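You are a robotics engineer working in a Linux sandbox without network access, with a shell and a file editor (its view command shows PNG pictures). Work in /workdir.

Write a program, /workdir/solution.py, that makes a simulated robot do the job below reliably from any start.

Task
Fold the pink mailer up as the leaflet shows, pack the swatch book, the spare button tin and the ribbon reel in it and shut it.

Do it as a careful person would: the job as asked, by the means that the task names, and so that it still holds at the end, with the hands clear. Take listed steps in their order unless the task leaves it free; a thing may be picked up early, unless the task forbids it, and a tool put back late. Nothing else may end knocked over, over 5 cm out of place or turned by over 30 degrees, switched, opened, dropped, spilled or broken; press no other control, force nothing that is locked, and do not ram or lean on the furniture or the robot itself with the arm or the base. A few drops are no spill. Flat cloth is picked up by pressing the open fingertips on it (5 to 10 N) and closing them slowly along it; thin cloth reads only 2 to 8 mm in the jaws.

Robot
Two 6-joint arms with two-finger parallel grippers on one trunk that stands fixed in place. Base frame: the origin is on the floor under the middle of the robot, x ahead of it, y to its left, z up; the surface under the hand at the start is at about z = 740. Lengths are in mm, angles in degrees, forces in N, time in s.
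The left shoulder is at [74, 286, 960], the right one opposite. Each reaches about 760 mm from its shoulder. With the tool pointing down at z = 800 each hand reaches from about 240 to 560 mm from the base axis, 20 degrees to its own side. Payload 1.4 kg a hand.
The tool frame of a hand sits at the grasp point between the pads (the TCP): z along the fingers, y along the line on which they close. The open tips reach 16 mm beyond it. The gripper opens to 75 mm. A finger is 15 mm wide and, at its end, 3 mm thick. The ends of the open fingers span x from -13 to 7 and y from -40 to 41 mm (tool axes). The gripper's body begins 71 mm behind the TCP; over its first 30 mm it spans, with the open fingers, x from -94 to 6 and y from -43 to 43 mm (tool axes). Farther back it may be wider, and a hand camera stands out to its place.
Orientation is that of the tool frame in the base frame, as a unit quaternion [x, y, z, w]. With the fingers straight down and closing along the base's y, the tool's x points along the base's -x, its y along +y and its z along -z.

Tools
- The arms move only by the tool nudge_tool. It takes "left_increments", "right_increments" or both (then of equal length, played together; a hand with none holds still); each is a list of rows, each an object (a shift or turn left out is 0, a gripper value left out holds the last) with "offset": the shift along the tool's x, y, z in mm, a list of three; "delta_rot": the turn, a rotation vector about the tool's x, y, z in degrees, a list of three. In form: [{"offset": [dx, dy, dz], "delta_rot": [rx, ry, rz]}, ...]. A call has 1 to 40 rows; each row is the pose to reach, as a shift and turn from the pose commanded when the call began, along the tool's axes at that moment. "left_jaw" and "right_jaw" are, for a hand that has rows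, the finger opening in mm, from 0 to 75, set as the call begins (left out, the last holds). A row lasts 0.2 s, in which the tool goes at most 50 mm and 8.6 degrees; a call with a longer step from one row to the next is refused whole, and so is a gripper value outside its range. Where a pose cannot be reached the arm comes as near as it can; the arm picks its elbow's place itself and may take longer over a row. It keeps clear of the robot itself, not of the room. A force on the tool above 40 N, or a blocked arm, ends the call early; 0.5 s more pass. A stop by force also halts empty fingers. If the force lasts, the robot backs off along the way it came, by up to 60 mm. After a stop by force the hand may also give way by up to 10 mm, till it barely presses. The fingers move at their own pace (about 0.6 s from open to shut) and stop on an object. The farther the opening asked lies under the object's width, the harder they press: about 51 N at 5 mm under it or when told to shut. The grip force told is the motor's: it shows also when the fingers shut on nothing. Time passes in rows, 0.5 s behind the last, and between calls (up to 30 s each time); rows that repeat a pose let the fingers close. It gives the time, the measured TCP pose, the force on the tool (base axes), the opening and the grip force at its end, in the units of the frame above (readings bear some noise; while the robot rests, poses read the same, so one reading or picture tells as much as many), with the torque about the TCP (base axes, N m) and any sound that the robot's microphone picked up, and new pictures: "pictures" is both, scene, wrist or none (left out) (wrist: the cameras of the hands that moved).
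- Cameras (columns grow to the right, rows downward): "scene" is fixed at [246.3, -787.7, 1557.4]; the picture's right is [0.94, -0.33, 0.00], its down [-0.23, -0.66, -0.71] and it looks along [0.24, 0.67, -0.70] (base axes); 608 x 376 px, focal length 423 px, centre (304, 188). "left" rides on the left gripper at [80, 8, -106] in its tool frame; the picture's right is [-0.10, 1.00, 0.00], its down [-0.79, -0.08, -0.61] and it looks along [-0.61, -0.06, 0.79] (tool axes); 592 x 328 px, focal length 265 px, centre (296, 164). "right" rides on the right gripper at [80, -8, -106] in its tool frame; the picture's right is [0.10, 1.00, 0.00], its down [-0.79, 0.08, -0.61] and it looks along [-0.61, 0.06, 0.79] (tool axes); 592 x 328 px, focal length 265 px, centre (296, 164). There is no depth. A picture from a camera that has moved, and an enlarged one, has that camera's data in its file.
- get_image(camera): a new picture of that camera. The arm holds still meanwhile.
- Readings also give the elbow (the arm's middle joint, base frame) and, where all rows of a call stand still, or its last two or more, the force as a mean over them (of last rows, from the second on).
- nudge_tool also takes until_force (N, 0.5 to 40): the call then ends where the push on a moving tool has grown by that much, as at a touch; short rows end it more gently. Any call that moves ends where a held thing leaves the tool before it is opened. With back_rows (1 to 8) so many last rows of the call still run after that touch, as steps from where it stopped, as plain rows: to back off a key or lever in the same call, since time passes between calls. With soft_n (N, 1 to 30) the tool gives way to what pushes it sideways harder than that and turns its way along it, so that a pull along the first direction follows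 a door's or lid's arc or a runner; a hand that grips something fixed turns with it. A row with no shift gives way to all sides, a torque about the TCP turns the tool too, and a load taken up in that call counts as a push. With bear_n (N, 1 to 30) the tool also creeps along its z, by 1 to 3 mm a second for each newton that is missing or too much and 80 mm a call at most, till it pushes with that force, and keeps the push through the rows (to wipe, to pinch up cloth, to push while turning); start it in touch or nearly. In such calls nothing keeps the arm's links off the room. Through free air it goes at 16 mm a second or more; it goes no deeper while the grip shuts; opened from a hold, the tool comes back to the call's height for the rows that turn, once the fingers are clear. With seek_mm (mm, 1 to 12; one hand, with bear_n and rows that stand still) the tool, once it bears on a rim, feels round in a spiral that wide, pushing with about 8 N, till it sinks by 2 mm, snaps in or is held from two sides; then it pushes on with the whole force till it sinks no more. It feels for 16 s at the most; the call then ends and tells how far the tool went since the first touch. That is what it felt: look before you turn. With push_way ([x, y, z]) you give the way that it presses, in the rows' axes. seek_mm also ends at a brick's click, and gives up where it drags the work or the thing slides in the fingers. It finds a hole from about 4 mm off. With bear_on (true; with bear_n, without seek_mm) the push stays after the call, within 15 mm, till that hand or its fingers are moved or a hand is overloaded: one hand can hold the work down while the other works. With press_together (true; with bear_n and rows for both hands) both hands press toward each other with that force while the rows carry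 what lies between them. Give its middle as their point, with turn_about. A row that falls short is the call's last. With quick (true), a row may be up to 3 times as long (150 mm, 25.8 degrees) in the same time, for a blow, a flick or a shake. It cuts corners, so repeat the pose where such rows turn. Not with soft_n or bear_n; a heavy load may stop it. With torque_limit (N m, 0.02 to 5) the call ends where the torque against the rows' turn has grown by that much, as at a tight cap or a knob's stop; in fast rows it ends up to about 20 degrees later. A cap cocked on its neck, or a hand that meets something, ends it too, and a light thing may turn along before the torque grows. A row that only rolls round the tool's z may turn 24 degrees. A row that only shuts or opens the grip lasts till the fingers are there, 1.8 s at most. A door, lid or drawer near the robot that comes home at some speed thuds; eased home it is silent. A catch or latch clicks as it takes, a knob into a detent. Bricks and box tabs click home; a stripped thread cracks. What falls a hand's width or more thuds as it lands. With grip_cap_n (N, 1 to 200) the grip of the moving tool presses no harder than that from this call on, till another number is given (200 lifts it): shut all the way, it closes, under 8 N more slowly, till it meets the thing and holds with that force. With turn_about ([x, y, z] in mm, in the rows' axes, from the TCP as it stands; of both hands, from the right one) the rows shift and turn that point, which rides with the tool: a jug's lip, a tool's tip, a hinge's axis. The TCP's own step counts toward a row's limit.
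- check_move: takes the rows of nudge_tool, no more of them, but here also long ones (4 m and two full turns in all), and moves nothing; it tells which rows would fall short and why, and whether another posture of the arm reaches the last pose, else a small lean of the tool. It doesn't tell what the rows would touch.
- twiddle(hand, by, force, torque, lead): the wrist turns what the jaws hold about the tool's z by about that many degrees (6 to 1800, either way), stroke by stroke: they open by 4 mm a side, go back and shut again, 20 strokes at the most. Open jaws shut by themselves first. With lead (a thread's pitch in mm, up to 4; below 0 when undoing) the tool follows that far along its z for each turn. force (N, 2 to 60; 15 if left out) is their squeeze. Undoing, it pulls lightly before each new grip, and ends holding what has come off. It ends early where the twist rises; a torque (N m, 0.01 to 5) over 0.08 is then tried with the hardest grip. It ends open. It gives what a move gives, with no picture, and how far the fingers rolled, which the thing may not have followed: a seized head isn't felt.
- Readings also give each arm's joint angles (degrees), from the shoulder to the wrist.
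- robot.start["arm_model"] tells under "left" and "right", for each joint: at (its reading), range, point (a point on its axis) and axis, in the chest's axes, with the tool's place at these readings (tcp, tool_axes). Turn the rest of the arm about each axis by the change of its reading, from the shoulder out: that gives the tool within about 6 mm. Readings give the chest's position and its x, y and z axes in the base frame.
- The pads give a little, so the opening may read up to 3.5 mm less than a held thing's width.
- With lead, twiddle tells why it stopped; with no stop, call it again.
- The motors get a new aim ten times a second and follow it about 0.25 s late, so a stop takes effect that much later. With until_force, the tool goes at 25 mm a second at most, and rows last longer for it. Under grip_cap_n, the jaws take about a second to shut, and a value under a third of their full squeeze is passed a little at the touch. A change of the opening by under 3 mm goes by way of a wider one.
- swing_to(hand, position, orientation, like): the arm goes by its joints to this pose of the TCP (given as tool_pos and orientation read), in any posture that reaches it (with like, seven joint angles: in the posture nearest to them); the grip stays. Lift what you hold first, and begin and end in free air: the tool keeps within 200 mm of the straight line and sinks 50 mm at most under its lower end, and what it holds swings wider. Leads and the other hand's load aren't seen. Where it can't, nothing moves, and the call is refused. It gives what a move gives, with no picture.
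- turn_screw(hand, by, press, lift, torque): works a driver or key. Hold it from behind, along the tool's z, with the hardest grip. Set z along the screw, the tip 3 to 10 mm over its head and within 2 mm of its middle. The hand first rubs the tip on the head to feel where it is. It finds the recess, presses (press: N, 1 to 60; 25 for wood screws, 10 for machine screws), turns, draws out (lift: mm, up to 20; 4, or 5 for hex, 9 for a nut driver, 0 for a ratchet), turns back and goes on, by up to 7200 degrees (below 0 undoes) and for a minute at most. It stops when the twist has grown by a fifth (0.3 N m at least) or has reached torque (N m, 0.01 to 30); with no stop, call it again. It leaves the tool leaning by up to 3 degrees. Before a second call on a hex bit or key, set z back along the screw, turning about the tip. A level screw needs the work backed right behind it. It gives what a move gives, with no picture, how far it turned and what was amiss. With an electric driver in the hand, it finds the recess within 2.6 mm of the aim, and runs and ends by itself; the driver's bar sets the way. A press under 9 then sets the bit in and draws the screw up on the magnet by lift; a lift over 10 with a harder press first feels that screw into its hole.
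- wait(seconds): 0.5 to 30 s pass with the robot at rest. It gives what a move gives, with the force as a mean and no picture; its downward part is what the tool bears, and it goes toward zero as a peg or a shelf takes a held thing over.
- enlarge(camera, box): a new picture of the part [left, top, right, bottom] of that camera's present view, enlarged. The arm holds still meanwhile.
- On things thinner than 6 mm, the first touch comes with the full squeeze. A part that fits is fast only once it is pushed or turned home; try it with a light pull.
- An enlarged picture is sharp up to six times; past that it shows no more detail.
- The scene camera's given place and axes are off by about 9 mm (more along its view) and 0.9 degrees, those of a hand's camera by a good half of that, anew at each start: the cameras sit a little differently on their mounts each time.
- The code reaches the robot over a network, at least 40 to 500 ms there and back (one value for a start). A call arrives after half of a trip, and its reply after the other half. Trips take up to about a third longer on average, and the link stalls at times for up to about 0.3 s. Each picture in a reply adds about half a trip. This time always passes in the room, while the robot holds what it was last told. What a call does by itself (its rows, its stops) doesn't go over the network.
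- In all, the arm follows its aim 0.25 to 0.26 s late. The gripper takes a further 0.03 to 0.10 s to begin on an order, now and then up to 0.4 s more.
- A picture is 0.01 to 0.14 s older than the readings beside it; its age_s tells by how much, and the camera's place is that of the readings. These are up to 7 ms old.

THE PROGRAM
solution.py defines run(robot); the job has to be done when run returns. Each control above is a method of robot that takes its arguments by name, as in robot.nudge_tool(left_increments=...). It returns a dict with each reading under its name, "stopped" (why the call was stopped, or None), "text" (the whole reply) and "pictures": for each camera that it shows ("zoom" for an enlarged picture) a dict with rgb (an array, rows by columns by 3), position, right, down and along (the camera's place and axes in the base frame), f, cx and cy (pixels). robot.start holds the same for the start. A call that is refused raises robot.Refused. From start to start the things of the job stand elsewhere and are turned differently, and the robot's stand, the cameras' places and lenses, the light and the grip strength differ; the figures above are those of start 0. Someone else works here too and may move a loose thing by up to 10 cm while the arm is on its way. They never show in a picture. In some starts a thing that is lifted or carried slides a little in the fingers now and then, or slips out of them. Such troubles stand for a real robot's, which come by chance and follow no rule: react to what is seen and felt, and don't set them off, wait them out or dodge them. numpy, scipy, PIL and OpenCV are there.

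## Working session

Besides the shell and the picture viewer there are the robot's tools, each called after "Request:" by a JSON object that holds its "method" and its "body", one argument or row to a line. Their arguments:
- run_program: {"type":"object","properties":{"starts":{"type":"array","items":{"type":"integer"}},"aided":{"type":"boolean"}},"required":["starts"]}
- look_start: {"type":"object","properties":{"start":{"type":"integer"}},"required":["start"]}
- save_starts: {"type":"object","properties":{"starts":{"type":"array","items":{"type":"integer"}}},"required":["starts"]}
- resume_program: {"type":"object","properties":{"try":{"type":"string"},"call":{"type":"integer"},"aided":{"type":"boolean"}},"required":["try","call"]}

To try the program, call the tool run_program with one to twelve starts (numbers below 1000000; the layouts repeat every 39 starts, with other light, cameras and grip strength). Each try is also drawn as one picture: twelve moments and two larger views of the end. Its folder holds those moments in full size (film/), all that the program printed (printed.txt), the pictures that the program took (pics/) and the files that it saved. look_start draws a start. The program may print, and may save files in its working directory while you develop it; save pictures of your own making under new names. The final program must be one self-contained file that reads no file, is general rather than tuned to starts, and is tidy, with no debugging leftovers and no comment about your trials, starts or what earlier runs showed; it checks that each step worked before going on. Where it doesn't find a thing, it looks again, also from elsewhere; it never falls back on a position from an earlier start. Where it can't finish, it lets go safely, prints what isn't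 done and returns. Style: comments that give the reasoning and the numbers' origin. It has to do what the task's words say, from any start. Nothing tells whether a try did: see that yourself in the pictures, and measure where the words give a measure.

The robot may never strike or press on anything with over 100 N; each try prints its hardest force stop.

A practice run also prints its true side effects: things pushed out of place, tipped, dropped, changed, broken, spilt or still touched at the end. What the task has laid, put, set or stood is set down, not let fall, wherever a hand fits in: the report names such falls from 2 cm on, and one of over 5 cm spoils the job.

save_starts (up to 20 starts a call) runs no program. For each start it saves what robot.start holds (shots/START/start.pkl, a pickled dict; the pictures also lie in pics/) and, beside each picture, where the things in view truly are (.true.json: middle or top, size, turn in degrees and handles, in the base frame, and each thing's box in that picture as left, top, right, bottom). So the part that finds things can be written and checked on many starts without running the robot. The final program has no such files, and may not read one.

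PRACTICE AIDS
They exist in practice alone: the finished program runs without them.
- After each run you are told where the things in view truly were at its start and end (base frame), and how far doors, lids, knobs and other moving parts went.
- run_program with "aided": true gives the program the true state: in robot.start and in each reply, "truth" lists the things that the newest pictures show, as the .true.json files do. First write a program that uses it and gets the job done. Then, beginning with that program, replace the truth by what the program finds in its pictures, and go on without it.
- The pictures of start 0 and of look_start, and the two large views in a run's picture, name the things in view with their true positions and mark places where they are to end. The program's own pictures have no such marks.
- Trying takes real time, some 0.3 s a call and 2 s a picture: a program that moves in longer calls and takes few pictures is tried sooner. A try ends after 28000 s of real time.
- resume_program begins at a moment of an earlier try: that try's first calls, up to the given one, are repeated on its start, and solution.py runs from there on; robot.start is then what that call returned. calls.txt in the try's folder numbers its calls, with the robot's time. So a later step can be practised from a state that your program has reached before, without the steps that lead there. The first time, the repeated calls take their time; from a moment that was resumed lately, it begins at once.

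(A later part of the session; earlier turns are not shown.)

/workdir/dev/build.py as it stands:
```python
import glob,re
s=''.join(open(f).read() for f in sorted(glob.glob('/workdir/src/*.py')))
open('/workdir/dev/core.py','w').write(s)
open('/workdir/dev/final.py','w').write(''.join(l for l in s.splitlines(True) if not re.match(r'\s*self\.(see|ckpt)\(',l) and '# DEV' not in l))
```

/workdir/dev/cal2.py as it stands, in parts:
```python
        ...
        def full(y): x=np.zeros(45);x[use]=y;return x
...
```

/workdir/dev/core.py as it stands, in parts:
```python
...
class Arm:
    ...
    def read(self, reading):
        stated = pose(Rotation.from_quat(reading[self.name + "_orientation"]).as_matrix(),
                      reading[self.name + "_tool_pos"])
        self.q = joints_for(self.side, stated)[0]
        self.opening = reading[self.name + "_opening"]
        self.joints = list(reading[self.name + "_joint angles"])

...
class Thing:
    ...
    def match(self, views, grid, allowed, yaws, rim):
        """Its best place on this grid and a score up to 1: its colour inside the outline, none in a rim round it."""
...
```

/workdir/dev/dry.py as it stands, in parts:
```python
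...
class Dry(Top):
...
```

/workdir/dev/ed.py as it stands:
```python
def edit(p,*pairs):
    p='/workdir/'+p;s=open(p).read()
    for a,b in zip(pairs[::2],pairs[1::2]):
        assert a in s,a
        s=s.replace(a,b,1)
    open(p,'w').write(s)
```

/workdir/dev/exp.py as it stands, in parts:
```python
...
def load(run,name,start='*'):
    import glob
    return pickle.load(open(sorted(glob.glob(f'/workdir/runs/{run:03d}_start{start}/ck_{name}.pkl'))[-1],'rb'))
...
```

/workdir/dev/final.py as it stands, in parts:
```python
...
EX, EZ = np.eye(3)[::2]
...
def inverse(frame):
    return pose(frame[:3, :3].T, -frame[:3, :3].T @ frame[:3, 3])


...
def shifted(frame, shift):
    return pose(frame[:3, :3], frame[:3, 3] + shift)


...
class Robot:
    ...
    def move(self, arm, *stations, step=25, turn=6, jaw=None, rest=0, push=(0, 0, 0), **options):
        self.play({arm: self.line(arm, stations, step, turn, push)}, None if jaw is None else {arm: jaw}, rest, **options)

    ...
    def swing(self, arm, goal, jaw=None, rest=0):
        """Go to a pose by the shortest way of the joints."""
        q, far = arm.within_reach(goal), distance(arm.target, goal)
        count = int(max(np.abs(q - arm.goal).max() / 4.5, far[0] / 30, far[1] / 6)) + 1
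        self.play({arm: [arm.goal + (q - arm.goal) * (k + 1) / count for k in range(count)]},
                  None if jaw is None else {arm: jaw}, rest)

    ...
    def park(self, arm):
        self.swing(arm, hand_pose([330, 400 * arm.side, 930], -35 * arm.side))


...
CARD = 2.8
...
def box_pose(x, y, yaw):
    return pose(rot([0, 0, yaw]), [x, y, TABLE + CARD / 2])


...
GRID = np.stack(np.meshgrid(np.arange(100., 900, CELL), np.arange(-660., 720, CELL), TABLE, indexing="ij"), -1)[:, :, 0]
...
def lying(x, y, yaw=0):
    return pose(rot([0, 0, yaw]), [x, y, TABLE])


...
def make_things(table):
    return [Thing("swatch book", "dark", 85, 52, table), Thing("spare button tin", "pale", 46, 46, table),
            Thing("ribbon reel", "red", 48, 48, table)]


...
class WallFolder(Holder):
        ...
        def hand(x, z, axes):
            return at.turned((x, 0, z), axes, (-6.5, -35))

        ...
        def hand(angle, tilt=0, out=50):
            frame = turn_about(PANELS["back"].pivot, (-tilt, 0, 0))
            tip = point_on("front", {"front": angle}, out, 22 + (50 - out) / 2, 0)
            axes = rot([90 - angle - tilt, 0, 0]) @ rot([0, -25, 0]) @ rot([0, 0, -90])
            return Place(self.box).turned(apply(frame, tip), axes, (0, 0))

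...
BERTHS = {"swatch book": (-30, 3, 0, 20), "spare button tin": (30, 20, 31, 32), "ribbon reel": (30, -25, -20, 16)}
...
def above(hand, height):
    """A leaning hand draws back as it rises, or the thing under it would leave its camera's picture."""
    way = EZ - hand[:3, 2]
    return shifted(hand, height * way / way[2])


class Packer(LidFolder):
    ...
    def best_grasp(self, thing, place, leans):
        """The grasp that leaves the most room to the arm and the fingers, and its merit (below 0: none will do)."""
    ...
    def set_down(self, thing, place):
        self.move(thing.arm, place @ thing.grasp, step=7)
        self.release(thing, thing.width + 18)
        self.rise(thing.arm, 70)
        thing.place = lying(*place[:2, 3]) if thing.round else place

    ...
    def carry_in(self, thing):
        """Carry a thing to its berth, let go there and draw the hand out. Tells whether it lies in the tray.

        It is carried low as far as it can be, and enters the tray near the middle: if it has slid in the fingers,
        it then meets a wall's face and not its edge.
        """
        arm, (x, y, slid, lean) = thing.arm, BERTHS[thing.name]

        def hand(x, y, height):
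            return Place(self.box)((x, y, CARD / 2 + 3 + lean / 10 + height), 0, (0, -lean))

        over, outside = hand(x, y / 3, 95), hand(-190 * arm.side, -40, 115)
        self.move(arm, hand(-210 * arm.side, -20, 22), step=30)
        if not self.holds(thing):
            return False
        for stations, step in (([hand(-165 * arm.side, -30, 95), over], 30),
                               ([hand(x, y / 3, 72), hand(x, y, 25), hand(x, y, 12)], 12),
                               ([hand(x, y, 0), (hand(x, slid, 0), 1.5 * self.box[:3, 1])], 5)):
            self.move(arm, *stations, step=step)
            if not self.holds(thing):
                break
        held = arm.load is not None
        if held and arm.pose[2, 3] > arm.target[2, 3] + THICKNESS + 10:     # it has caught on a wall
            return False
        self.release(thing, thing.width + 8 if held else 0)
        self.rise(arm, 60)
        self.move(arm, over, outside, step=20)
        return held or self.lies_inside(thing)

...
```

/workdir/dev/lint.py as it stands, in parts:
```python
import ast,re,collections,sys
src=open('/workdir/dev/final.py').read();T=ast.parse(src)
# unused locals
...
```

```bash
cd /workdir; for d in 197 87 94; do echo "== $d"; grep -B6 -A0 AGAIN runs/083_start$d/log.txt | cut -c1-150; done; cmp solution.py dev/final.py; python3 dev/lint.py; diff bak/final_v2.py solution.py
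```

```text
== 197
[397] l -524,-80,26 off -0,-2,-2 F 0.4,-0.2,1.5 o75 
[399] l -520,-75,4 off 0,-0,-0 F 0.2,-0.1,1.0 o72 
[400] l -521,-75,3 off -1,-0,-1 F 0.3,-0.2,1.3 o52 
[401] l -520,-75,25 off 0,-0,-2 F 0.1,-0.4,1.7 o52 
   took [304. 520. 135.] true [302.2 521.6 -44.8] lean 20
[405] l -209,-19,29 off 1,1,0 F -0.2,-0.0,0.3 o0 
   AGAIN swatch book
--
[484] r 30,-7,102 off -0,2,1 F -0.1,0.0,-0.3 o0 
[485] r 30,-7,102 off -0,2,1 F -0.1,0.1,-0.4 o0 
[486] r 190,-42,120 off -0,-2,-1 F 0.3,-0.2,1.0 o0 
   SEE 487: box 395 1 741 -90.0 0 LbackE=90
[488] r 63,-13,125 off 1,-1,-0 F 0.0,0.0,-0.6 o75 
[490] r 198,-30,140 off -2,0,-0 F 0.2,-0.2,0.3 o75 
   AGAIN ribbon reel
--
[497] r 223,-57,228 off 2,1,-0 F -0.4,0.2,-1.1 o75 
   SEE 500: box 395 1 741 -90.0 0
   LOOK right [380.6   1.8 -89.9] prior off [-3.3 -1. ] err [-0.5  0.6] -0.2 met 605 0.63 {}
   take ribbon reel [ 354.1 -226.6    0. ]
[501] r 229,-38,72 off 2,-2,-1 F -0.2,0.0,0.7 o75 
[503] r 231,-29,27 off -2,-2,-0 F 0.3,-0.0,0.3 o75 
   AGAIN ribbon reel
== 87
[420] l -221,-51,227 off -1,1,-1 F -0.2,-0.5,1.3 o75 
   SEE 423: box 387 3 741 -90.0 0
   LOOK left [374.7  -2.2 -89.8] prior off [-1.9 -1.4] err [-1.3 -0.7] 0.1 met 691 0.71 {}
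   take swatch book [304. 520. -45.]
[424] l -511,-60,72 off 2,-1,-1 F 0.2,-0.1,1.9 o75 
[426] l -520,-66,26 off 2,-1,-2 F 0.4,-0.1,1.6 o75 
   AGAIN swatch book
== 94
[102] r 65,-548,3 off -1,-1,1 F 0.2,0.2,-0.8 o64 
[103] r 64,-547,69 off -2,-0,0 F 0.0,0.3,0.0 o64 
[104] r 66,-507,188 off 1,-1,-1 F 0.1,0.1,0.2 o64 
   take ribbon reel [328.4 -72.1   0. ]
[105] r -16,-189,74 off 1,-0,2 F 0.1,0.3,-1.7 o75 
[107] r -16,-189,26 off -2,-0,1 F 0.1,-0.2,-0.6 o75 
   AGAIN ribbon reel
unused ['run', '__init__', '__init__', '__init__', '__init__', '__init__', '__init__', '__init__', '__call__', '__init__']
attrs never read set()
undefined set()
long [] lines 2270
531a532,533
>         # Glare burns the card out to white, while the wood keeps a quarter less blue than green.
>         self.glare = (self.rgb[..., 0] > 245) & (self.rgb[..., 2] > 0.9 * self.rgb[..., 1])
565a568,572
>     def pink(self):
>         """The pinkness in which the card's edges are looked for. Glare counts as pale card."""
>         pink = pinkness(self.rgb)
>         return np.where(self.glare, np.maximum(pink, 0.06), pink)
> 
722c729
<         pinks, stated = [pinkness(view.rgb) for view in views], [view.camera for view in views]
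---
>         pinks, stated = [view.pink() for view in views], [view.camera for view in views]
1721,1722c1728,1731
<         self.move(arm, fork(23, 0, 1, 2, 42), fork(17, 0, 0, 2.5, 28), fork(8, 0, 0, 3, 20), step=5, turn=3)
<         self.move(arm, fork(11, 0, 0, 0, 20), fork(11, 50, 0, 0, 20), step=10)
---
>         # The lid is pressed all the way: the farther its crease has been bent, the less it creeps back when let go.
>         self.move(arm, fork(23, 0, 1, 2, 42), fork(17, 0, 0, 2.5, 28), fork(8, 0, 0, 3.5, 20), fork(-1, 0, 0, 8, 12),
>                   step=5, turn=3)
>         self.move(arm, fork(2, 0, 0, 0, 12), fork(2, 65, 0, 0, 12), step=10)
1731,1732c1740,1745
<         self.move(arm, at((55, -30, 140), 90, (30, 0)), jaw=0)
<         self.move(arm, at((40, -35, 95), 90, (30, 0)), step=10)
---
>         def on_top(rise, up=0):
>             return at(point_on("lid", {"back": 91, "lid": 89 - rise}, 90, 40, -1.4) + up * EZ, 90, (30, 0))
> 
>         first = max(self.lid_rise(), 10) + 4
>         self.move(arm, on_top(first, 45), jaw=0)
>         self.move(arm, *map(on_top, np.linspace(first, 10, 3)), step=10)
1743c1756,1757
<             pressing = self.lid_rise() < 32             # the tuck flap is inside the front wall
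---
>             # A free lid springs up to 43 degrees or more, so a lower one has its tuck flap inside the front wall.
>             pressing = self.lid_rise() < 39
2039a2054,2055
> # Where a hand watches the flat blank from: x, y to its own side, z, yaw and lean.
> WATCH_SPOTS = (330, 290, 970, -60, 24), (370, 230, 960, -70, 4), (330, 380, 960, -55, 14)
2176,2177c2192,2196
<     def watch(self, arm):
<         self.swing(arm, hand_pose([330, 290 * arm.side, 970], -60 * arm.side, (-8, 24 * arm.side)), jaw=75, rest=2)
---
>     def watch(self, x, y, z, yaw, lean):
>         for arm in self.arms.values():
>             hand = hand_pose([x, y * arm.side, z], yaw * arm.side, (-8, lean * arm.side))
>             if distance(arm.target, hand)[0] > 5:
>                 self.swing(arm, hand, jaw=75, rest=2)
2180,2185c2199,2208
<         """Both hands watch the flat blank from its sides."""
<         views = [self.picture(arm) for arm in self.arms.values()]
<         fit = Fit(views, match_blank(views)[0], {}, {"box": (15, 5), "camera": (0.2, 1)}, (14, 8, 4, 3, 3))
<         if fit.met.sum() < 200 or fit.share < 0.7:
<             raise Trouble("the mailer does not lie flat where the hands can see it")
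<         self.box = fit.box
---
>         """Both hands watch the flat blank from its sides. Where too little of it shows, they look from elsewhere."""
>         for spot, enough in zip(WATCH_SPOTS, (0.7, 0.6, 0.5)):
>             self.watch(*spot)
>             views = [self.picture(arm) for arm in self.arms.values()]
>             fit = Fit(views, match_blank(views)[0], {}, {"box": (15, 5), "camera": (0.2, 1)}, (14, 8, 4, 3, 3))
>             if fit.met.sum() > 200 and fit.share > enough:
>                 self.box = fit.box
>                 self.watch(*WATCH_SPOTS[0])             # there each hand is out of the other one's way
>                 return
>         raise Trouble("the mailer does not lie flat where the hands can see it")
2189,2190d2211
<         for arm in self.arms.values():
<             self.watch(arm)
2202d2222
<             self.watch(arm)
```

```bash
cd /workdir; cp dev/final.py bak/final_v3.py; cp -r src bak/src_v3; sed -n '/^\[39[0-9]\]/,/CKPT packed/p' runs/083_start197/log.txt | cut -c1-125 | grep -vE "^\[4(1[0-9]|3[0-9]|4[0-9])\]" | head -110; grep -A14 AGAIN runs/083_start87/log.txt | grep -E "take|took";  grep -A14 AGAIN runs/083_start94/log.txt | grep -E "take|took"
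```

```text
[390] r 93,-26,76 off -0,2,6 F -1.5,1.3,-13.7 o0 
[391] l -221,-57,228 off -1,-0,-1 F 0.0,-0.0,0.0 o75 
   SEE 394: box 389 -3 741 -91.0 0
   LOOK left [375.2  -2.3 -90.6] prior off [-1.5 -0. ] err [-1.5  0.2] 0.2 met 686 0.71 {}
   take swatch book [300. 520. 135.]
[395] l -528,-90,70 off 1,-2,-3 F 0.3,-0.2,2.0 o75 
[397] l -524,-80,26 off -0,-2,-2 F 0.4,-0.2,1.5 o75 
[399] l -520,-75,4 off 0,-0,-0 F 0.2,-0.1,1.0 o72 
[400] l -521,-75,3 off -1,-0,-1 F 0.3,-0.2,1.3 o52 
[401] l -520,-75,25 off 0,-0,-2 F 0.1,-0.4,1.7 o52 
   took [304. 520. 135.] true [302.2 521.6 -44.8] lean 20
[405] l -209,-19,29 off 1,1,0 F -0.2,-0.0,0.3 o0 
   AGAIN swatch book
[406] l -209,-19,29 off 1,1,0 F -0.2,-0.0,0.3 o0 
[407] l -210,-20,28 off 0,0,-0 F -0.0,-0.3,0.7 o75 
[408] l -210,-20,128 off -0,-0,-1 F 0.1,0.1,-0.1 o75 
[409] l -371,-8,218 off 0,-0,-1 F 0.2,-0.4,1.0 o75 
   SEE 419: box 391 1 741 -91.0 0
   LOOK left [376.7   1.9 -90.6] prior off [ 2.8 -1.3] err [-1.6  0.3] -0.2 met 666 0.70 {}
   take swatch book [301.8 519.8 134. ]
[420] l -522,-92,73 off 2,-0,-0 F 0.1,-0.1,0.6 o75 
[422] l -518,-85,28 off -1,-1,1 F 0.1,-0.0,0.0 o75 
[424] l -514,-83,3 off -0,-2,-0 F 0.1,0.1,0.3 o72 
[425] l -515,-83,3 off -1,-1,-1 F 0.3,-0.0,0.8 o52 
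[426] l -514,-83,25 off -0,-2,-2 F 0.1,0.0,1.0 o52 
   took [303.5 518.4 134. ] true [301.2 519.6 -46.8] lean 20
[427] l -210,-21,28 off -0,-1,-1 F -0.3,-0.5,1.3 o52 
[428] l -32,1,100 off -2,-0,-1 F -0.3,-0.6,0.9 o52 
[429] l -31,0,18 off -1,-3,0 F 0.1,0.2,-0.3 o52 
   SEE 434: box 393 4 741 -91.0 0 Rinner=96
   SEE 445: box 393 4 741 -91.0 0 back=84 lid=-1
   LOOK right [379.2   4.8 -90.8] prior off [ 1.4 -2.1] err [-0.6 -0.6] 0.2 met 576 0.59 {}
   take spare button tin [ 320. -356.    0.]
[450] r 362,-57,4 off -2,-4,-1 F 0.6,0.6,-1.5 o66 
[451] r 363,-56,4 off -1,-4,-1 F 0.3,0.1,-0.1 o44 
[452] r 363,-53,28 off -1,-0,-1 F -0.2,-0.7,1.6 o44 
   took [ 321.7 -358.1    0. ] true [ 322.1 -361.3  -61.8] lean 32
[453] r 210,-16,31 off 0,4,1 F -0.0,-0.2,0.7 o44 
[454] r 32,8,101 off 2,1,-1 F -0.0,-0.4,0.6 o44 
[455] r 30,18,19 off -0,-2,-0 F -0.1,0.4,-0.2 o44 
[456] r 28,32,8 off -2,1,1 F -0.1,1.4,-1.0 o44 
[457] r 28,33,9 off -2,2,2 F -0.0,1.1,-1.0 o54 
[458] r 29,30,58 off -1,-1,-1 F 0.5,-0.1,-0.1 o54 
[459] r 190,-42,122 off -0,-2,-1 F 0.3,-0.3,0.8 o54 
   SEE 460: box 394 3 741 -91.0 0 back=83
[461] l -91,-28,79 off 0,1,0 F -0.5,-0.3,0.0 o0 
[462] l -92,-31,119 off -1,-1,-1 F -0.5,-0.3,0.1 o0 
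[463] l -393,-54,188 off 1,-1,-1 F 0.2,-0.0,0.2 o0 
[464] r 405,-44,189 off -1,0,-0 F 0.1,0.0,0.6 o54 
[465] l -101,-28,109 off -1,-1,-1 F -0.4,-0.3,0.8 o0 
[466] l -91,-23,81 off -1,-1,-1 F -0.8,-0.5,1.6 o0 
[467] l -93,-31,72 off 0,-2,2 F 0.5,1.1,-11.9 o0 
[468] r 220,-58,228 off -1,-1,-0 F 0.4,0.1,1.0 o75 
   SEE 471: box 394 3 741 -91.0 0 LbackE=91
   LOOK right [379.5   3.8 -90.8] prior off [-1.6 -0.9] err [-1.3  0.1] 0.4 met 598 0.62 {}
   take ribbon reel [ 320. -440.    0.]
[472] r 439,-65,74 off -1,-0,1 F 0.1,0.4,-1.1 o75 
[474] r 445,-61,28 off -1,-3,1 F -0.2,0.2,-0.4 o75 
[476] r 447,-57,3 off -1,-2,-0 F -0.1,0.3,-0.3 o68 
[477] r 446,-57,3 off -2,-2,-0 F 0.0,0.2,0.1 o47 
[478] r 447,-55,27 off -0,-0,-0 F -0.2,-0.0,0.1 o47 
   took [ 321.9 -442.2    0. ] true [ 320.4 -444.3   83.2] lean 16
[479] r 210,-20,28 off 0,-0,0 F -0.0,-0.0,0.0 o43 
[483] r 31,-6,102 off 1,2,1 F -0.2,0.0,-0.4 o0 
[484] r 30,-7,102 off -0,2,1 F -0.1,0.0,-0.3 o0 
[485] r 30,-7,102 off -0,2,1 F -0.1,0.1,-0.4 o0 
[486] r 190,-42,120 off -0,-2,-1 F 0.3,-0.2,1.0 o0 
   SEE 487: box 395 1 741 -90.0 0 LbackE=90
[488] r 63,-13,125 off 1,-1,-0 F 0.0,0.0,-0.6 o75 
[490] r 198,-30,140 off -2,0,-0 F 0.2,-0.2,0.3 o75 
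   AGAIN ribbon reel
[491] r 198,-30,140 off -2,0,-0 F 0.1,-0.1,0.0 o75 
[492] r 198,-30,140 off -2,0,-0 F 0.1,-0.1,0.0 o75 
[493] r 198,-30,140 off -2,0,-0 F 0.1,-0.1,0.1 o75 
[494] r 375,-8,220 off -1,-0,1 F -0.0,-0.1,-0.1 o75 
[496] l -91,-31,73 off 3,-1,2 F 0.6,1.3,-13.1 o0 
[497] r 223,-57,228 off 2,1,-0 F -0.4,0.2,-1.1 o75 
   SEE 500: box 395 1 741 -90.0 0
   LOOK right [380.6   1.8 -89.9] prior off [-3.3 -1. ] err [-0.5  0.6] -0.2 met 605 0.63 {}
   take ribbon reel [ 354.1 -226.6    0. ]
[501] r 229,-38,72 off 2,-2,-1 F -0.2,0.0,0.7 o75 
[503] r 231,-29,27 off -2,-2,-0 F 0.3,-0.0,0.3 o75 
   AGAIN ribbon reel
[505] r 231,-29,27 off -2,-2,-0 F 0.3,-0.0,0.3 o75 
[506] r 231,-29,27 off -2,-2,-0 F 0.3,0.1,0.3 o75 
[507] r 231,-28,129 off -2,-1,0 F 0.2,0.3,-0.6 o75 
[508] r 372,-10,219 off -1,1,0 F 0.1,0.0,0.1 o75 
[511] r 193,-121,72 off 1,-2,-1 F -0.0,0.1,0.4 o75 
[513] r 203,-117,27 off 0,-3,-0 F -0.2,0.2,-0.1 o75 
[515] r 207,-116,3 off 0,-2,-0 F -0.1,0.1,0.5 o68 
[516] r 206,-115,2 off -1,-1,-1 F -0.0,-0.2,1.1 o47 
[517] r 206,-113,28 off -0,0,1 F -0.1,0.0,-0.9 o47 
   took [ 267.4 -203.6    0. ] true [ 266.6 -202.5  106.2] lean 16
[518] r 208,-19,27 off -2,1,-1 F 0.1,-0.2,0.7 o47 
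[519] r 33,-7,101 off 3,1,0 F -0.1,0.1,0.1 o47 
[520] r 32,-25,18 off 2,-0,-0 F 0.0,0.1,0.3 o47 
[521] r 27,-10,9 off -3,10,3 F -0.1,0.1,-0.0 o47 
[522] r 26,-9,9 off -4,11,3 F -0.0,-0.0,0.1 o56 
[523] r 30,-20,55 off 0,-0,-3 F 0.3,-0.2,1.3 o56 
[524] r 189,-41,120 off -1,-1,-1 F 0.3,-0.2,1.0 o56 
   SEE 525: box 395 1 741 -90.0 0
[526] l -95,-29,78 off 1,2,-1 F -0.2,-0.2,-0.4 o0 
[527] l -96,-30,119 off 0,0,-1 F 0.1,0.1,-0.8 o0 
[528] l -396,-53,188 off 2,-1,-1 F 0.1,-0.1,0.6 o0 
[529] r 401,-49,187 off -1,2,-2 F 0.0,-0.1,0.5 o56 
CKPT packed 529
   took [330.2 439.6 136. ] true [326.7 441.3 -44.1] lean 20
   took [ 368.5 -127.1    0. ] true [ 365.6 -128.8 -162.3] lean 0
```

```bash
cd /workdir; cat > dev/t33.py <<'E'
import glob,pickle,re
for d in sorted(glob.glob('/workdir/runs/07[3-8]_*')+glob.glob('/workdir/runs/08[03]_*')):
    try: L=open(d+'/log.txt').read().split('\n');P=pickle.load(open(d+'/log.pkl','rb'))
    except Exception: continue
    out=[]
    for i,l in enumerate(L):
        if l.startswith('   took'):
            seq=[re.match(r'\[(\d+)\] (.)',x) for x in (L[i-1],*L[i+1:i+4])];seq=[m for m in seq if m]
            a={'l':'left','r':'right'}[seq[0][2]];o=[P[int(m[1])][a+'_opening'] for m in seq if m[2]==seq[0][2]]
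            out.append((o,any('CKPT tray' in x for x in L[:i])))
    print(d[-13:],' | '.join(('P ' if p else 'a ')+' '.join(f'{x-o[0]:.1f}' for x in o[1:3 if not p else 4]) for o,p in out))
E
python3 dev/t33.py | cut -c1-170
```

```text
s/073_start23 a -51.5 -51.5 | a 0.0 0.0 | a 0.0 0.0 | a 0.0 0.0 | P 0.0 0.0 0.0 | P 0.0 0.0 0.0 | P 0.0 0.0 0.0
s/073_start24 a 0.0 0.0 | a 0.0 0.0 | a 0.0 0.0 | P 0.0 0.0 0.0 | P 0.0 0.0 0.0 | P 0.0 0.0 0.0
s/073_start27 a 0.0 0.0 | a 0.0 0.0 | a 0.0 0.0
s/073_start28 a 0.0 0.0 | a 0.0 0.0 | a 0.0 0.0
s/073_start30 a 0.0 0.0 | a 0.0 0.0 | a 0.0 0.0
s/073_start31 a 0.0 0.0 | a 0.0 0.0 | a 0.0 0.0 | P 0.0 0.0 0.0 | P 0.0 0.0 0.0 | P 0.0 0.0 0.0
s/073_start34 a 0.0 0.0 | a 0.0 0.0 | a 0.0 0.0
s/073_start37 a 0.0 0.0 | a 0.0 0.0 | a 0.0 0.0
s/074_start40 a 0.0 0.0 | a 0.0 0.0 | a 0.0 0.0 | P -51.4 -51.4 | P 0.0 0.0 0.0 | P 0.0 0.0 0.0 | P 0.0 0.0 0.0
s/074_start44 
s/074_start47 a 0.0 0.0 | a 0.0 0.0 | a 0.0 0.0 | P 0.0 0.0 0.0 | P 0.0 0.0 0.0 | P 0.0 0.0 0.0
s/074_start53 a 0.0 0.0 | a 0.0 0.0 | a 0.0 0.0 | P 0.0 0.0 0.0 | P 0.0 0.0 0.0 | P 0.0 0.0 0.0
s/074_start56 a 0.0 0.0 | a 0.0 0.0 | a 0.0 0.0 | P 0.0 0.0 0.0 | P 0.0 0.0 0.0 | P 0.0 0.0 0.0
s/074_start58 a 0.0 0.0 | a 0.0 0.0 | a 0.0 0.0 | P 0.0 0.0 0.0 | P 0.0 0.0 0.0 | P 0.0 0.0 0.0
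s/074_start66 a 0.0 0.0 | a 0.0 0.0 | a 0.0 0.0 | P 0.0 0.0 0.0 | P 0.0 0.0 0.0 | P 0.0 0.0 0.0
s/074_start67 a 0.0 0.0 | a 0.0 0.0 | a 0.0 0.0 | P 0.0 0.0 0.0 | P 0.0 0.0 0.0 | P 0.0 0.0 0.0
s/074_start69 
s/074_start73 a 0.0 0.0 | a 0.0 0.0 | a 0.0 0.0 | P 0.0 0.0 0.0 | P 0.0 0.0 0.0 | P 0.0 0.0 0.0
s/074_start74 a 0.0 0.0 | a 0.0 0.0 | a 0.0 0.0
s/074_start76 a 0.0 0.0 | a 0.0 0.0 | a 0.0 0.0 | P 0.0 0.0 0.0 | P 0.0 0.0 0.0 | P 0.0 0.0 0.0
s/076_start74 
/077_start100 a 0.0 0.0 | a 0.0 0.0 | a 0.0 0.0 | P 0.0 0.0 0.0 | P 0.0 0.0 0.0 | P 0.0 0.0 0.0
/077_start108 a 0.0 0.0 | a 0.0 0.0 | a 0.0 0.0 | P 0.0 0.0 0.0 | P 0.0 0.0 0.0 | P 0.0 0.0 0.0
/077_start113 a 0.0 0.0 | a 0.0 0.0 | a 0.0 0.0 | P 0.0 0.0 0.0 | P 0.0 0.0 0.0 | P 0.0 0.0 0.0
s/077_start78 a 0.0 0.0 | a 0.0 0.0 | a 0.0 0.0 | P 0.0 0.0 0.0 | P 0.0 0.0 0.0 | P 0.0 0.0 0.0
s/077_start80 a 0.0 0.0 | a 0.0 0.0 | a 0.0 0.0 | P 0.0 0.0 0.0 | P 0.0 0.0 0.0 | P 0.0 0.0 0.0
s/077_start81 a 0.0 0.0 | a 0.0 0.0 | a 0.0 0.0 | P 0.0 0.0 0.0 | P 0.0 0.0 0.0 | P 0.0 0.0 0.0
s/077_start82 a 0.0 0.0 | a 0.0 0.0 | a 0.0 0.0 | P 0.0 0.0 0.0 | P 0.0 0.0 0.0 | P -44.5 -44.5 | P 0.0 0.0 0.0
s/077_start83 a 0.0 0.0 | a 0.0 0.0 | a 0.0 0.0 | P 0.0 0.0 0.0
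s/077_start84 a 0.0 0.0 | a 0.0 0.0 | P 0.0 0.0 0.0 | P 0.0 0.0 0.0 | P 0.0 0.0 0.0
s/077_start85 a 0.0 0.0 | a 0.0 0.0 | P 0.0 0.0 0.0 | P 0.0 0.0 0.0 | P 0.0 0.0 0.0
s/077_start87 a 0.0 0.0 | a 0.2 0.2 | a 0.0 0.0 | P 0.0 0.0 0.0 | P 0.0 0.0 0.0 | P 0.0 0.0 0.0
s/077_start94 a 0.0 0.0 | a 0.0 0.0 | a 0.0 0.0 | P 0.0 0.0 0.0 | P 0.0 0.0 0.0 | P 0.0 0.0 0.0
s/078_start83 a 0.0 0.0 | a 0.0 0.0 | a 0.0 0.0
s/078_start87 a 0.0 0.0 | a 0.0 0.0 | a 0.0 0.0
s/078_start94 a 0.0 0.0 | a 0.0 0.0 | a 0.0 0.0
s/080_start87 a 0.0 0.0 | a 0.0 0.0 | a 0.0 0.0
/083_start197 a 0.0 0.0 | a 0.0 0.0 | a 0.0 0.0 | P -52.2 -52.2 | P 0.0 0.0 0.0 | P 0.0 0.0 0.0 | P -3.9 -46.8 -46.8 | P 0.0 0.0 0.0
/083_start201 a 0.0 0.0 | a 0.0 0.0 | P 0.0 0.0 0.0 | P 0.0 0.0 0.0 | P 0.0 0.0 0.0
s/083_start87 a 0.0 0.0 | a 0.0 0.0 | a 0.0 0.0 | P 0.0 0.0 0.0 | P 0.0 0.0 0.0 | P 0.0 0.0 0.0
s/083_start94 a 0.0 0.0 | a 0.0 0.0 | a 0.0 0.0 | P 0.0 0.0 0.0 | P 0.0 0.0 0.0 | P 0.0 0.0 0.0
```

```bash
cd /workdir; python3 - <<'E'
import sys;sys.path.insert(0,'/workdir/dev')
from ed import edit
edit('src/g_items.py',
'''        over, outside = hand(x, y / 3, 95), hand(-190 * arm.side, -40, 115)
        self.move(arm, hand(-210 * arm.side, -20, 22), step=30)
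        if not self.holds(thing):
            return False
''','''        over, outside, gripped = hand(x, y / 3, 95), hand(-190 * arm.side, -40, 115), arm.opening
        self.move(arm, hand(-210 * arm.side, -20, 22), step=30)
        if self.holds(thing) and abs(arm.opening - gripped) > 1.5:          # it has slid, and might drop out higher up
            self.set_down(thing, hand(-210 * arm.side, -20, -CARD) @ inverse(thing.grasp))
        if not arm.load:
            return False
''')
E
python3 dev/build.py; python3 dev/lint.py; cd dev; cat > t34.py <<'E'
from dry import *
D=Dry(box_pose(378,0,-90),{'back':83.5,'front':90});D.left.wall=687;D.right.wall=555;D.locked={'R','L'}
D.table=np.full(GRID.shape[:2],99.);D.things=make_things(D.table)
for t,p in zip(D.things,[(320,520,135),(310,-440,0),(312,-360,0)]): t.place=lying(*p);t.arm=D.left if p[1]>0 else D.right
for t in D.things:
    a=t.arm;t.grasp,_=D.best_grasp(t,t.place,BERTHS[t.name][3:]);D.swing(a,above(t.place@t.grasp,70));D.move(a,shifted(t.place@t.grasp,24*EZ),jaw=t.width)
    def holds(t): t.arm.opening-=3;t.arm.load=t;return True
    D.holds=holds
    print(t.name,D.carry_in(t),a.load,t.place.round(2)[:3].tolist(),D.best_grasp(t,t.place,BERTHS[t.name][3:])[1]);t.place=lying(300,500*a.side,0);D.park(a)
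E
python3 t34.py; cd ..; cp dev/final.py solution.py; cp solution.py bak/final_v3.py; rm -r bak/src_v3; cp -r src bak/src_v3; python3 -c "import solution"; grep -nE "DEV|ckpt|\.see\(|open\(" solution.py
```

```text
unused ['run', '__init__', '__init__', '__init__', '__init__', '__init__', '__init__', '__init__', '__call__', '__init__']
attrs never read set()
undefined set()
long [] lines 2272
swatch book False None [[-1.0, 0.0, 0.0, 358.0], [-0.0, -1.0, -0.0, 210.0], [-0.0, -0.0, 1.0, 740.0]] 22.1
spare button tin False None [[1.0, 0.0, 0.0, 358.0], [0.0, 1.0, 0.0, -210.0], [0.0, 0.0, 1.0, 740.0]] 19.700000000000003
ribbon reel False None [[1.0, 0.0, 0.0, 358.0], [0.0, 1.0, 0.0, -210.0], [0.0, 0.0, 1.0, 740.0]] 22.900000000000002
```

Request:
{"method": "run_program", "body": {
  "starts": [229,230,232,236,240,254,260,275,290,1007,4021,77777]
}}

```text
start 229: the program ran to its end; ended at 1264 s after 575 calls; force stops 0; side effects: none; picture: runs/084_start229/film.png
truly, at the start (base frame, mm): pink mailer middle [443.0, 79.0, 741.0], turned -168.0 degrees; swatch book middle [327.0, 409.0, 748.0], turned 166.0 degrees; pink mailer inside top [444.0, 75.0, 743.0], turned -168.0 degrees; spare button tin middle [304.0, -221.0, 748.0], turned 171.0 degrees; ribbon reel middle [383.0, -239.0, 748.0], turned 21.0 degrees; pink mailer right front ear middle [311.0, 145.0, 741.0], turned to -0.0 degrees (shut 90.0, open 0.0); pink mailer right outer wall middle [316.0, 52.0, 741.0], turned to -0.0 degrees (shut 90.0, open 0.0); pink mailer right wall top middle [277.0, 44.0, 741.0], turned to 0.0 degrees (shut 90.0, open 0.0); pink mailer right inner wall middle [239.0, 36.0, 741.0], turned to 0.0 degrees (shut 90.0, open 0.0); pink mailer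 front wall middle [424.0, 170.0, 741.0], turned to 0.0 degrees (shut 90.0, open 0.0); pink mailer right back ear middle [350.0, -34.0, 741.0], turned to 0.0 degrees (shut 90.0, open 0.0); pink mailer right lid wing middle [375.0, -123.0, 741.0], turned to 0.0 degrees (shut 90.0, open 0.0); pink mailer back wall middle [463.0, -12.0, 741.0], turned to -0.0 degrees (shut 90.0, open 0.0); pink mailer lid middle [482.0, -101.0, 741.0], turned to -0.0 degrees (shut 90.0, open 0.0); pink mailer left front ear middle [537.0, 193.0, 741.0], turned to -0.0 degrees (shut 90.0, open 0.0); pink mailer left outer wall middle [570.0, 106.0, 741.0], turned to -0.0 degrees (shut 90.0, open 0.0)
truly, at the end (base frame, mm): pink mailer middle [361.0, -39.0, 741.0], turned -50.0 degrees; pink mailer right wall top middle [419.0, -109.0, 815.0], turned to 80.8 degrees (shut 90.0, open 0.0); pink mailer right outer wall middle [421.0, -111.0, 778.0], turned to 89.7 degrees (shut 90.0, open 0.0); pink mailer right inner wall middle [416.0, -106.0, 780.0], turned to 98.5 degrees (shut 90.0, open 0.0); pink mailer right lid wing middle [415.0, -101.0, 785.0], turned to 89.5 degrees (shut 90.0, open 0.0); pink mailer front wall middle [317.0, -75.0, 778.0], turned to 89.3 degrees (shut 90.0, open 0.0); pink mailer tuck flap middle [320.0, -74.0, 777.0], turned to 88.3 degrees (shut 90.0, open 0.0); pink mailer lid middle [361.0, -39.0, 812.0], turned to 91.4 degrees (shut 90.0, open 0.0); pink mailer left wall top middle [304.0, 30.0, 815.0], turned to 81.7 degrees (shut 90.0, open 0.0); pink mailer left outer wall middle [301.0, 33.0, 778.0], turned to 89.7 degrees (shut 90.0, open 0.0); pink mailer left lid wing middle [311.0, 25.0, 785.0], turned to 91.7 degrees (shut 90.0, open 0.0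); pink mailer left inner wall middle [306.0, 27.0, 780.0], turned to 97.7 degrees (shut 90.0, open 0.0); pink mailer back wall middle [404.0, -3.0, 778.0], turned to 91.0 degrees (shut 90.0, open 0.0)
truly, parts that move: pink mailer right front ear turns from 90 (shut) to 0 (open) degrees: -0 at the start, -34.6 to 170.8 on the way, 89.5 at the end; pink mailer right outer wall turns from 90 (shut) to 0 (open) degrees: -0 at the start, -0 to 90.4 on the way, 89.7 at the end; pink mailer right wall top turns from 90 (shut) to 0 (open) degrees: 0 at the start, 0 to 97.7 on the way, 80.8 at the end; pink mailer right inner wall turns from 90 (shut) to 0 (open) degrees: 0 at the start, 0 to 110.5 on the way, 98.5 at the end; pink mailer front wall turns from 90 (shut) to 0 (open) degrees: 0 at the start, 0 to 149.2 on the way, 89.3 at the end; pink mailer right back ear turns from 90 (shut) to 0 (open) degrees: 0 at the start, -31.6 to 172 on the way, 89.5 at the end; pink mailer right lid wing turns from 90 (shut) to 0 (open) degrees: 0 at the start, 0 to 172 on the way, 89.5 at the end; pink mailer back wall turns from 90 (shut) to 0 (open) degrees: -0 at the start, -0 to 149.8 on the way, 91 at the end
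The mailer is folded, packed and shut.

start 230: the program ran to its end; ended at 1122 s after 518 calls; force stops 0; side effects: none; picture: runs/084_start230/film.png
truly, at the start (base frame, mm): pink mailer middle [366.0, 128.0, 741.0], turned -72.0 degrees; swatch book middle [508.0, 424.0, 748.0], turned 176.0 degrees; pink mailer inside top [369.0, 129.0, 743.0], turned -72.0 degrees; spare button tin middle [504.0, -158.0, 748.0], turned -114.0 degrees; ribbon reel middle [373.0, -211.0, 748.0], turned 100.0 degrees; pink mailer left outer wall middle [325.0, 251.0, 741.0], turned to -0.0 degrees (shut 90.0, open 0.0); pink mailer left wall top middle [312.0, 289.0, 741.0], turned to 0.0 degrees (shut 90.0, open 0.0); pink mailer left front ear middle [242.0, 208.0, 741.0], turned to -0.0 degrees (shut 90.0, open 0.0); pink mailer left inner wall middle [300.0, 326.0, 741.0], turned to 0.0 degrees (shut 90.0, open 0.0); pink mailer left back ear middle [416.0, 266.0, 741.0], turned to 0.0 degrees (shut 90.0, open 0.0); pink mailer right front ear middle [315.0, -10.0, 741.0], turned to -0.0 degrees (shut 90.0, open 0.0); pink mailer front wall middle [278.0, 99.0, 741.0], turned to -0.0 degrees (shut 90.0, open 0.0); pink mailer back wall middle [454.0, 157.0, 741.0], turned to -0.0 degrees (shut 90.0, open 0.0); pink mailer right wall top middle [419.0, -33.0, 741.0], turned to 0.0 degrees (shut 90.0, open 0.0); pink mailer right outer wall middle [406.0, 4.0, 741.0], turned to -0.0 degrees (shut 90.0, open 0.0); pink mailer right inner wall middle [431.0, -71.0, 741.0], turned to 0.0 degrees (shut 90.0, open 0.0)
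truly, at the end (base frame, mm): pink mailer middle [360.0, -38.0, 741.0], turned -50.0 degrees; pink mailer right front ear middle [394.0, -127.0, 777.0], turned to 89.5 degrees (shut 90.0, open 0.0); pink mailer right wall top middle [418.0, -107.0, 815.0], turned to 83.8 degrees (shut 90.0, open 0.0); pink mailer right outer wall middle [420.0, -110.0, 778.0], turned to 89.7 degrees (shut 90.0, open 0.0); pink mailer right inner wall middle [416.0, -104.0, 779.0], turned to 95.6 degrees (shut 90.0, open 0.0); pink mailer right lid wing middle [414.0, -99.0, 785.0], turned to 91.9 degrees (shut 90.0, open 0.0); pink mailer front wall middle [316.0, -75.0, 778.0], turned to 89.3 degrees (shut 90.0, open 0.0); pink mailer tuck flap middle [319.0, -73.0, 777.0], turned to 88.3 degrees (shut 90.0, open 0.0); pink mailer lid middle [360.0, -38.0, 812.0], turned to 91.4 degrees (shut 90.0, open 0.0); pink mailer left wall top middle [301.0, 31.0, 815.0], turned to 82.2 degrees (shut 90.0, open 0.0); pink mailer left outer wall middle [299.0, 33.0, 778.0], turned to 89.7 degrees (shut 90.0, open 0.0); pink mailer left lid wing middle [309.0, 25.0, 785.0], turned to 91.5 degrees (shut 90.0, open 0.0); pink mailer left inner wall middle [304.0, 28.0, 779.0], turned to 97.1 degrees (shut 90.0, open 0.0); pink mailer back wall middle [402.0, -2.0, 778.0], turned to 91.0 degrees (shut 90.0, open 0.0)
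truly, parts that move: pink mailer left outer wall turns from 90 (shut) to 0 (open) degrees: -0 at the start, -0.3 to 90.3 on the way, 89.7 at the end; pink mailer left wall top turns from 90 (shut) to 0 (open) degrees: 0 at the start, -0.1 to 99.4 on the way, 82.2 at the end; pink mailer left front ear turns from 90 (shut) to 0 (open) degrees: -0 at the start, -33.7 to 172 on the way, 89.5 at the end; pink mailer left inner wall turns from 90 (shut) to 0 (open) degrees: 0 at the start, 0 to 106.9 on the way, 97.1 at the end; pink mailer left back ear turns from 90 (shut) to 0 (open) degrees: 0 at the start, -50.8 to 172 on the way, 89.5 at the end; pink mailer right front ear turns from 90 (shut) to 0 (open) degrees: -0 at the start, -33.7 to 172 on the way, 89.5 at the end; pink mailer front wall turns from 90 (shut) to 0 (open) degrees: -0 at the start, -0 to 148.9 on the way, 89.3 at the end; pink mailer back wall turns from 90 (shut) to 0 (open) degrees: -0 at the start, -0 to 153.1 on the way, 91 at the end
The mailer is folded, packed and shut.

start 232: the program ran to its end; ended at 1180 s after 549 calls; force stops 0; side effects: none; picture: runs/084_start232/film.png
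truly, at the start (base frame, mm): pink mailer middle [390.0, -27.0, 741.0], turned -120.0 degrees; swatch book middle [412.0, 349.0, 748.0], turned 24.0 degrees; pink mailer inside top [394.0, -29.0, 743.0], turned -120.0 degrees; spare button tin middle [496.0, -347.0, 748.0], turned -126.0 degrees; ribbon reel middle [340.0, -332.0, 748.0], turned -81.0 degrees; pink mailer right inner wall middle [284.0, -207.0, 741.0], turned to 0.0 degrees (shut 90.0, open 0.0); pink mailer right wall top middle [304.0, -173.0, 741.0], turned to 0.0 degrees (shut 90.0, open 0.0); pink mailer front wall middle [310.0, 20.0, 741.0], turned to -0.0 degrees (shut 90.0, open 0.0); pink mailer left front ear middle [369.0, 119.0, 741.0], turned to -0.0 degrees (shut 90.0, open 0.0); pink mailer right outer wall middle [324.0, -139.0, 741.0], turned to -0.0 degrees (shut 90.0, open 0.0); pink mailer right back ear middle [411.0, -173.0, 741.0], turned to 0.0 degrees (shut 90.0, open 0.0); pink mailer left outer wall middle [456.0, 85.0, 741.0], turned to -0.0 degrees (shut 90.0, open 0.0); pink mailer left wall top middle [476.0, 120.0, 741.0], turned to 0.0 degrees (shut 90.0, open 0.0); pink mailer right front ear middle [253.0, -80.0, 741.0], turned to -0.0 degrees (shut 90.0, open 0.0); pink mailer right lid wing middle [493.0, -214.0, 741.0], turned to 0.0 degrees (shut 90.0, open 0.0); pink mailer left inner wall middle [496.0, 153.0, 741.0], turned to 0.0 degrees (shut 90.0, open 0.0)
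truly, at the end (base frame, mm): pink mailer right front ear middle [389.0, -129.0, 777.0], turned to 89.5 degrees (shut 90.0, open 0.0); pink mailer right wall top middle [413.0, -108.0, 815.0], turned to 82.4 degrees (shut 90.0, open 0.0); pink mailer right outer wall middle [415.0, -111.0, 778.0], turned to 89.7 degrees (shut 90.0, open 0.0); pink mailer right inner wall middle [410.0, -105.0, 779.0], turned to 97.0 degrees (shut 90.0, open 0.0); pink mailer right lid wing middle [409.0, -100.0, 785.0], turned to 91.4 degrees (shut 90.0, open 0.0); pink mailer front wall middle [311.0, -77.0, 778.0], turned to 89.3 degrees (shut 90.0, open 0.0); pink mailer tuck flap middle [313.0, -75.0, 777.0], turned to 88.3 degrees (shut 90.0, open 0.0); pink mailer lid middle [355.0, -40.0, 812.0], turned to 91.4 degrees (shut 90.0, open 0.0); pink mailer left wall top middle [296.0, 29.0, 815.0], turned to 80.8 degrees (shut 90.0, open 0.0); pink mailer left outer wall middle [294.0, 31.0, 778.0], turned to 89.7 degrees (shut 90.0, open 0.0); pink mailer left lid wing middle [303.0, 23.0, 785.0], turned to 91.7 degrees (shut 90.0, open 0.0); pink mailer left inner wall middle [298.0, 26.0, 780.0], turned to 98.6 degrees (shut 90.0, open 0.0); pink mailer back wall middle [397.0, -3.0, 778.0], turned to 91.0 degrees (shut 90.0, open 0.0)
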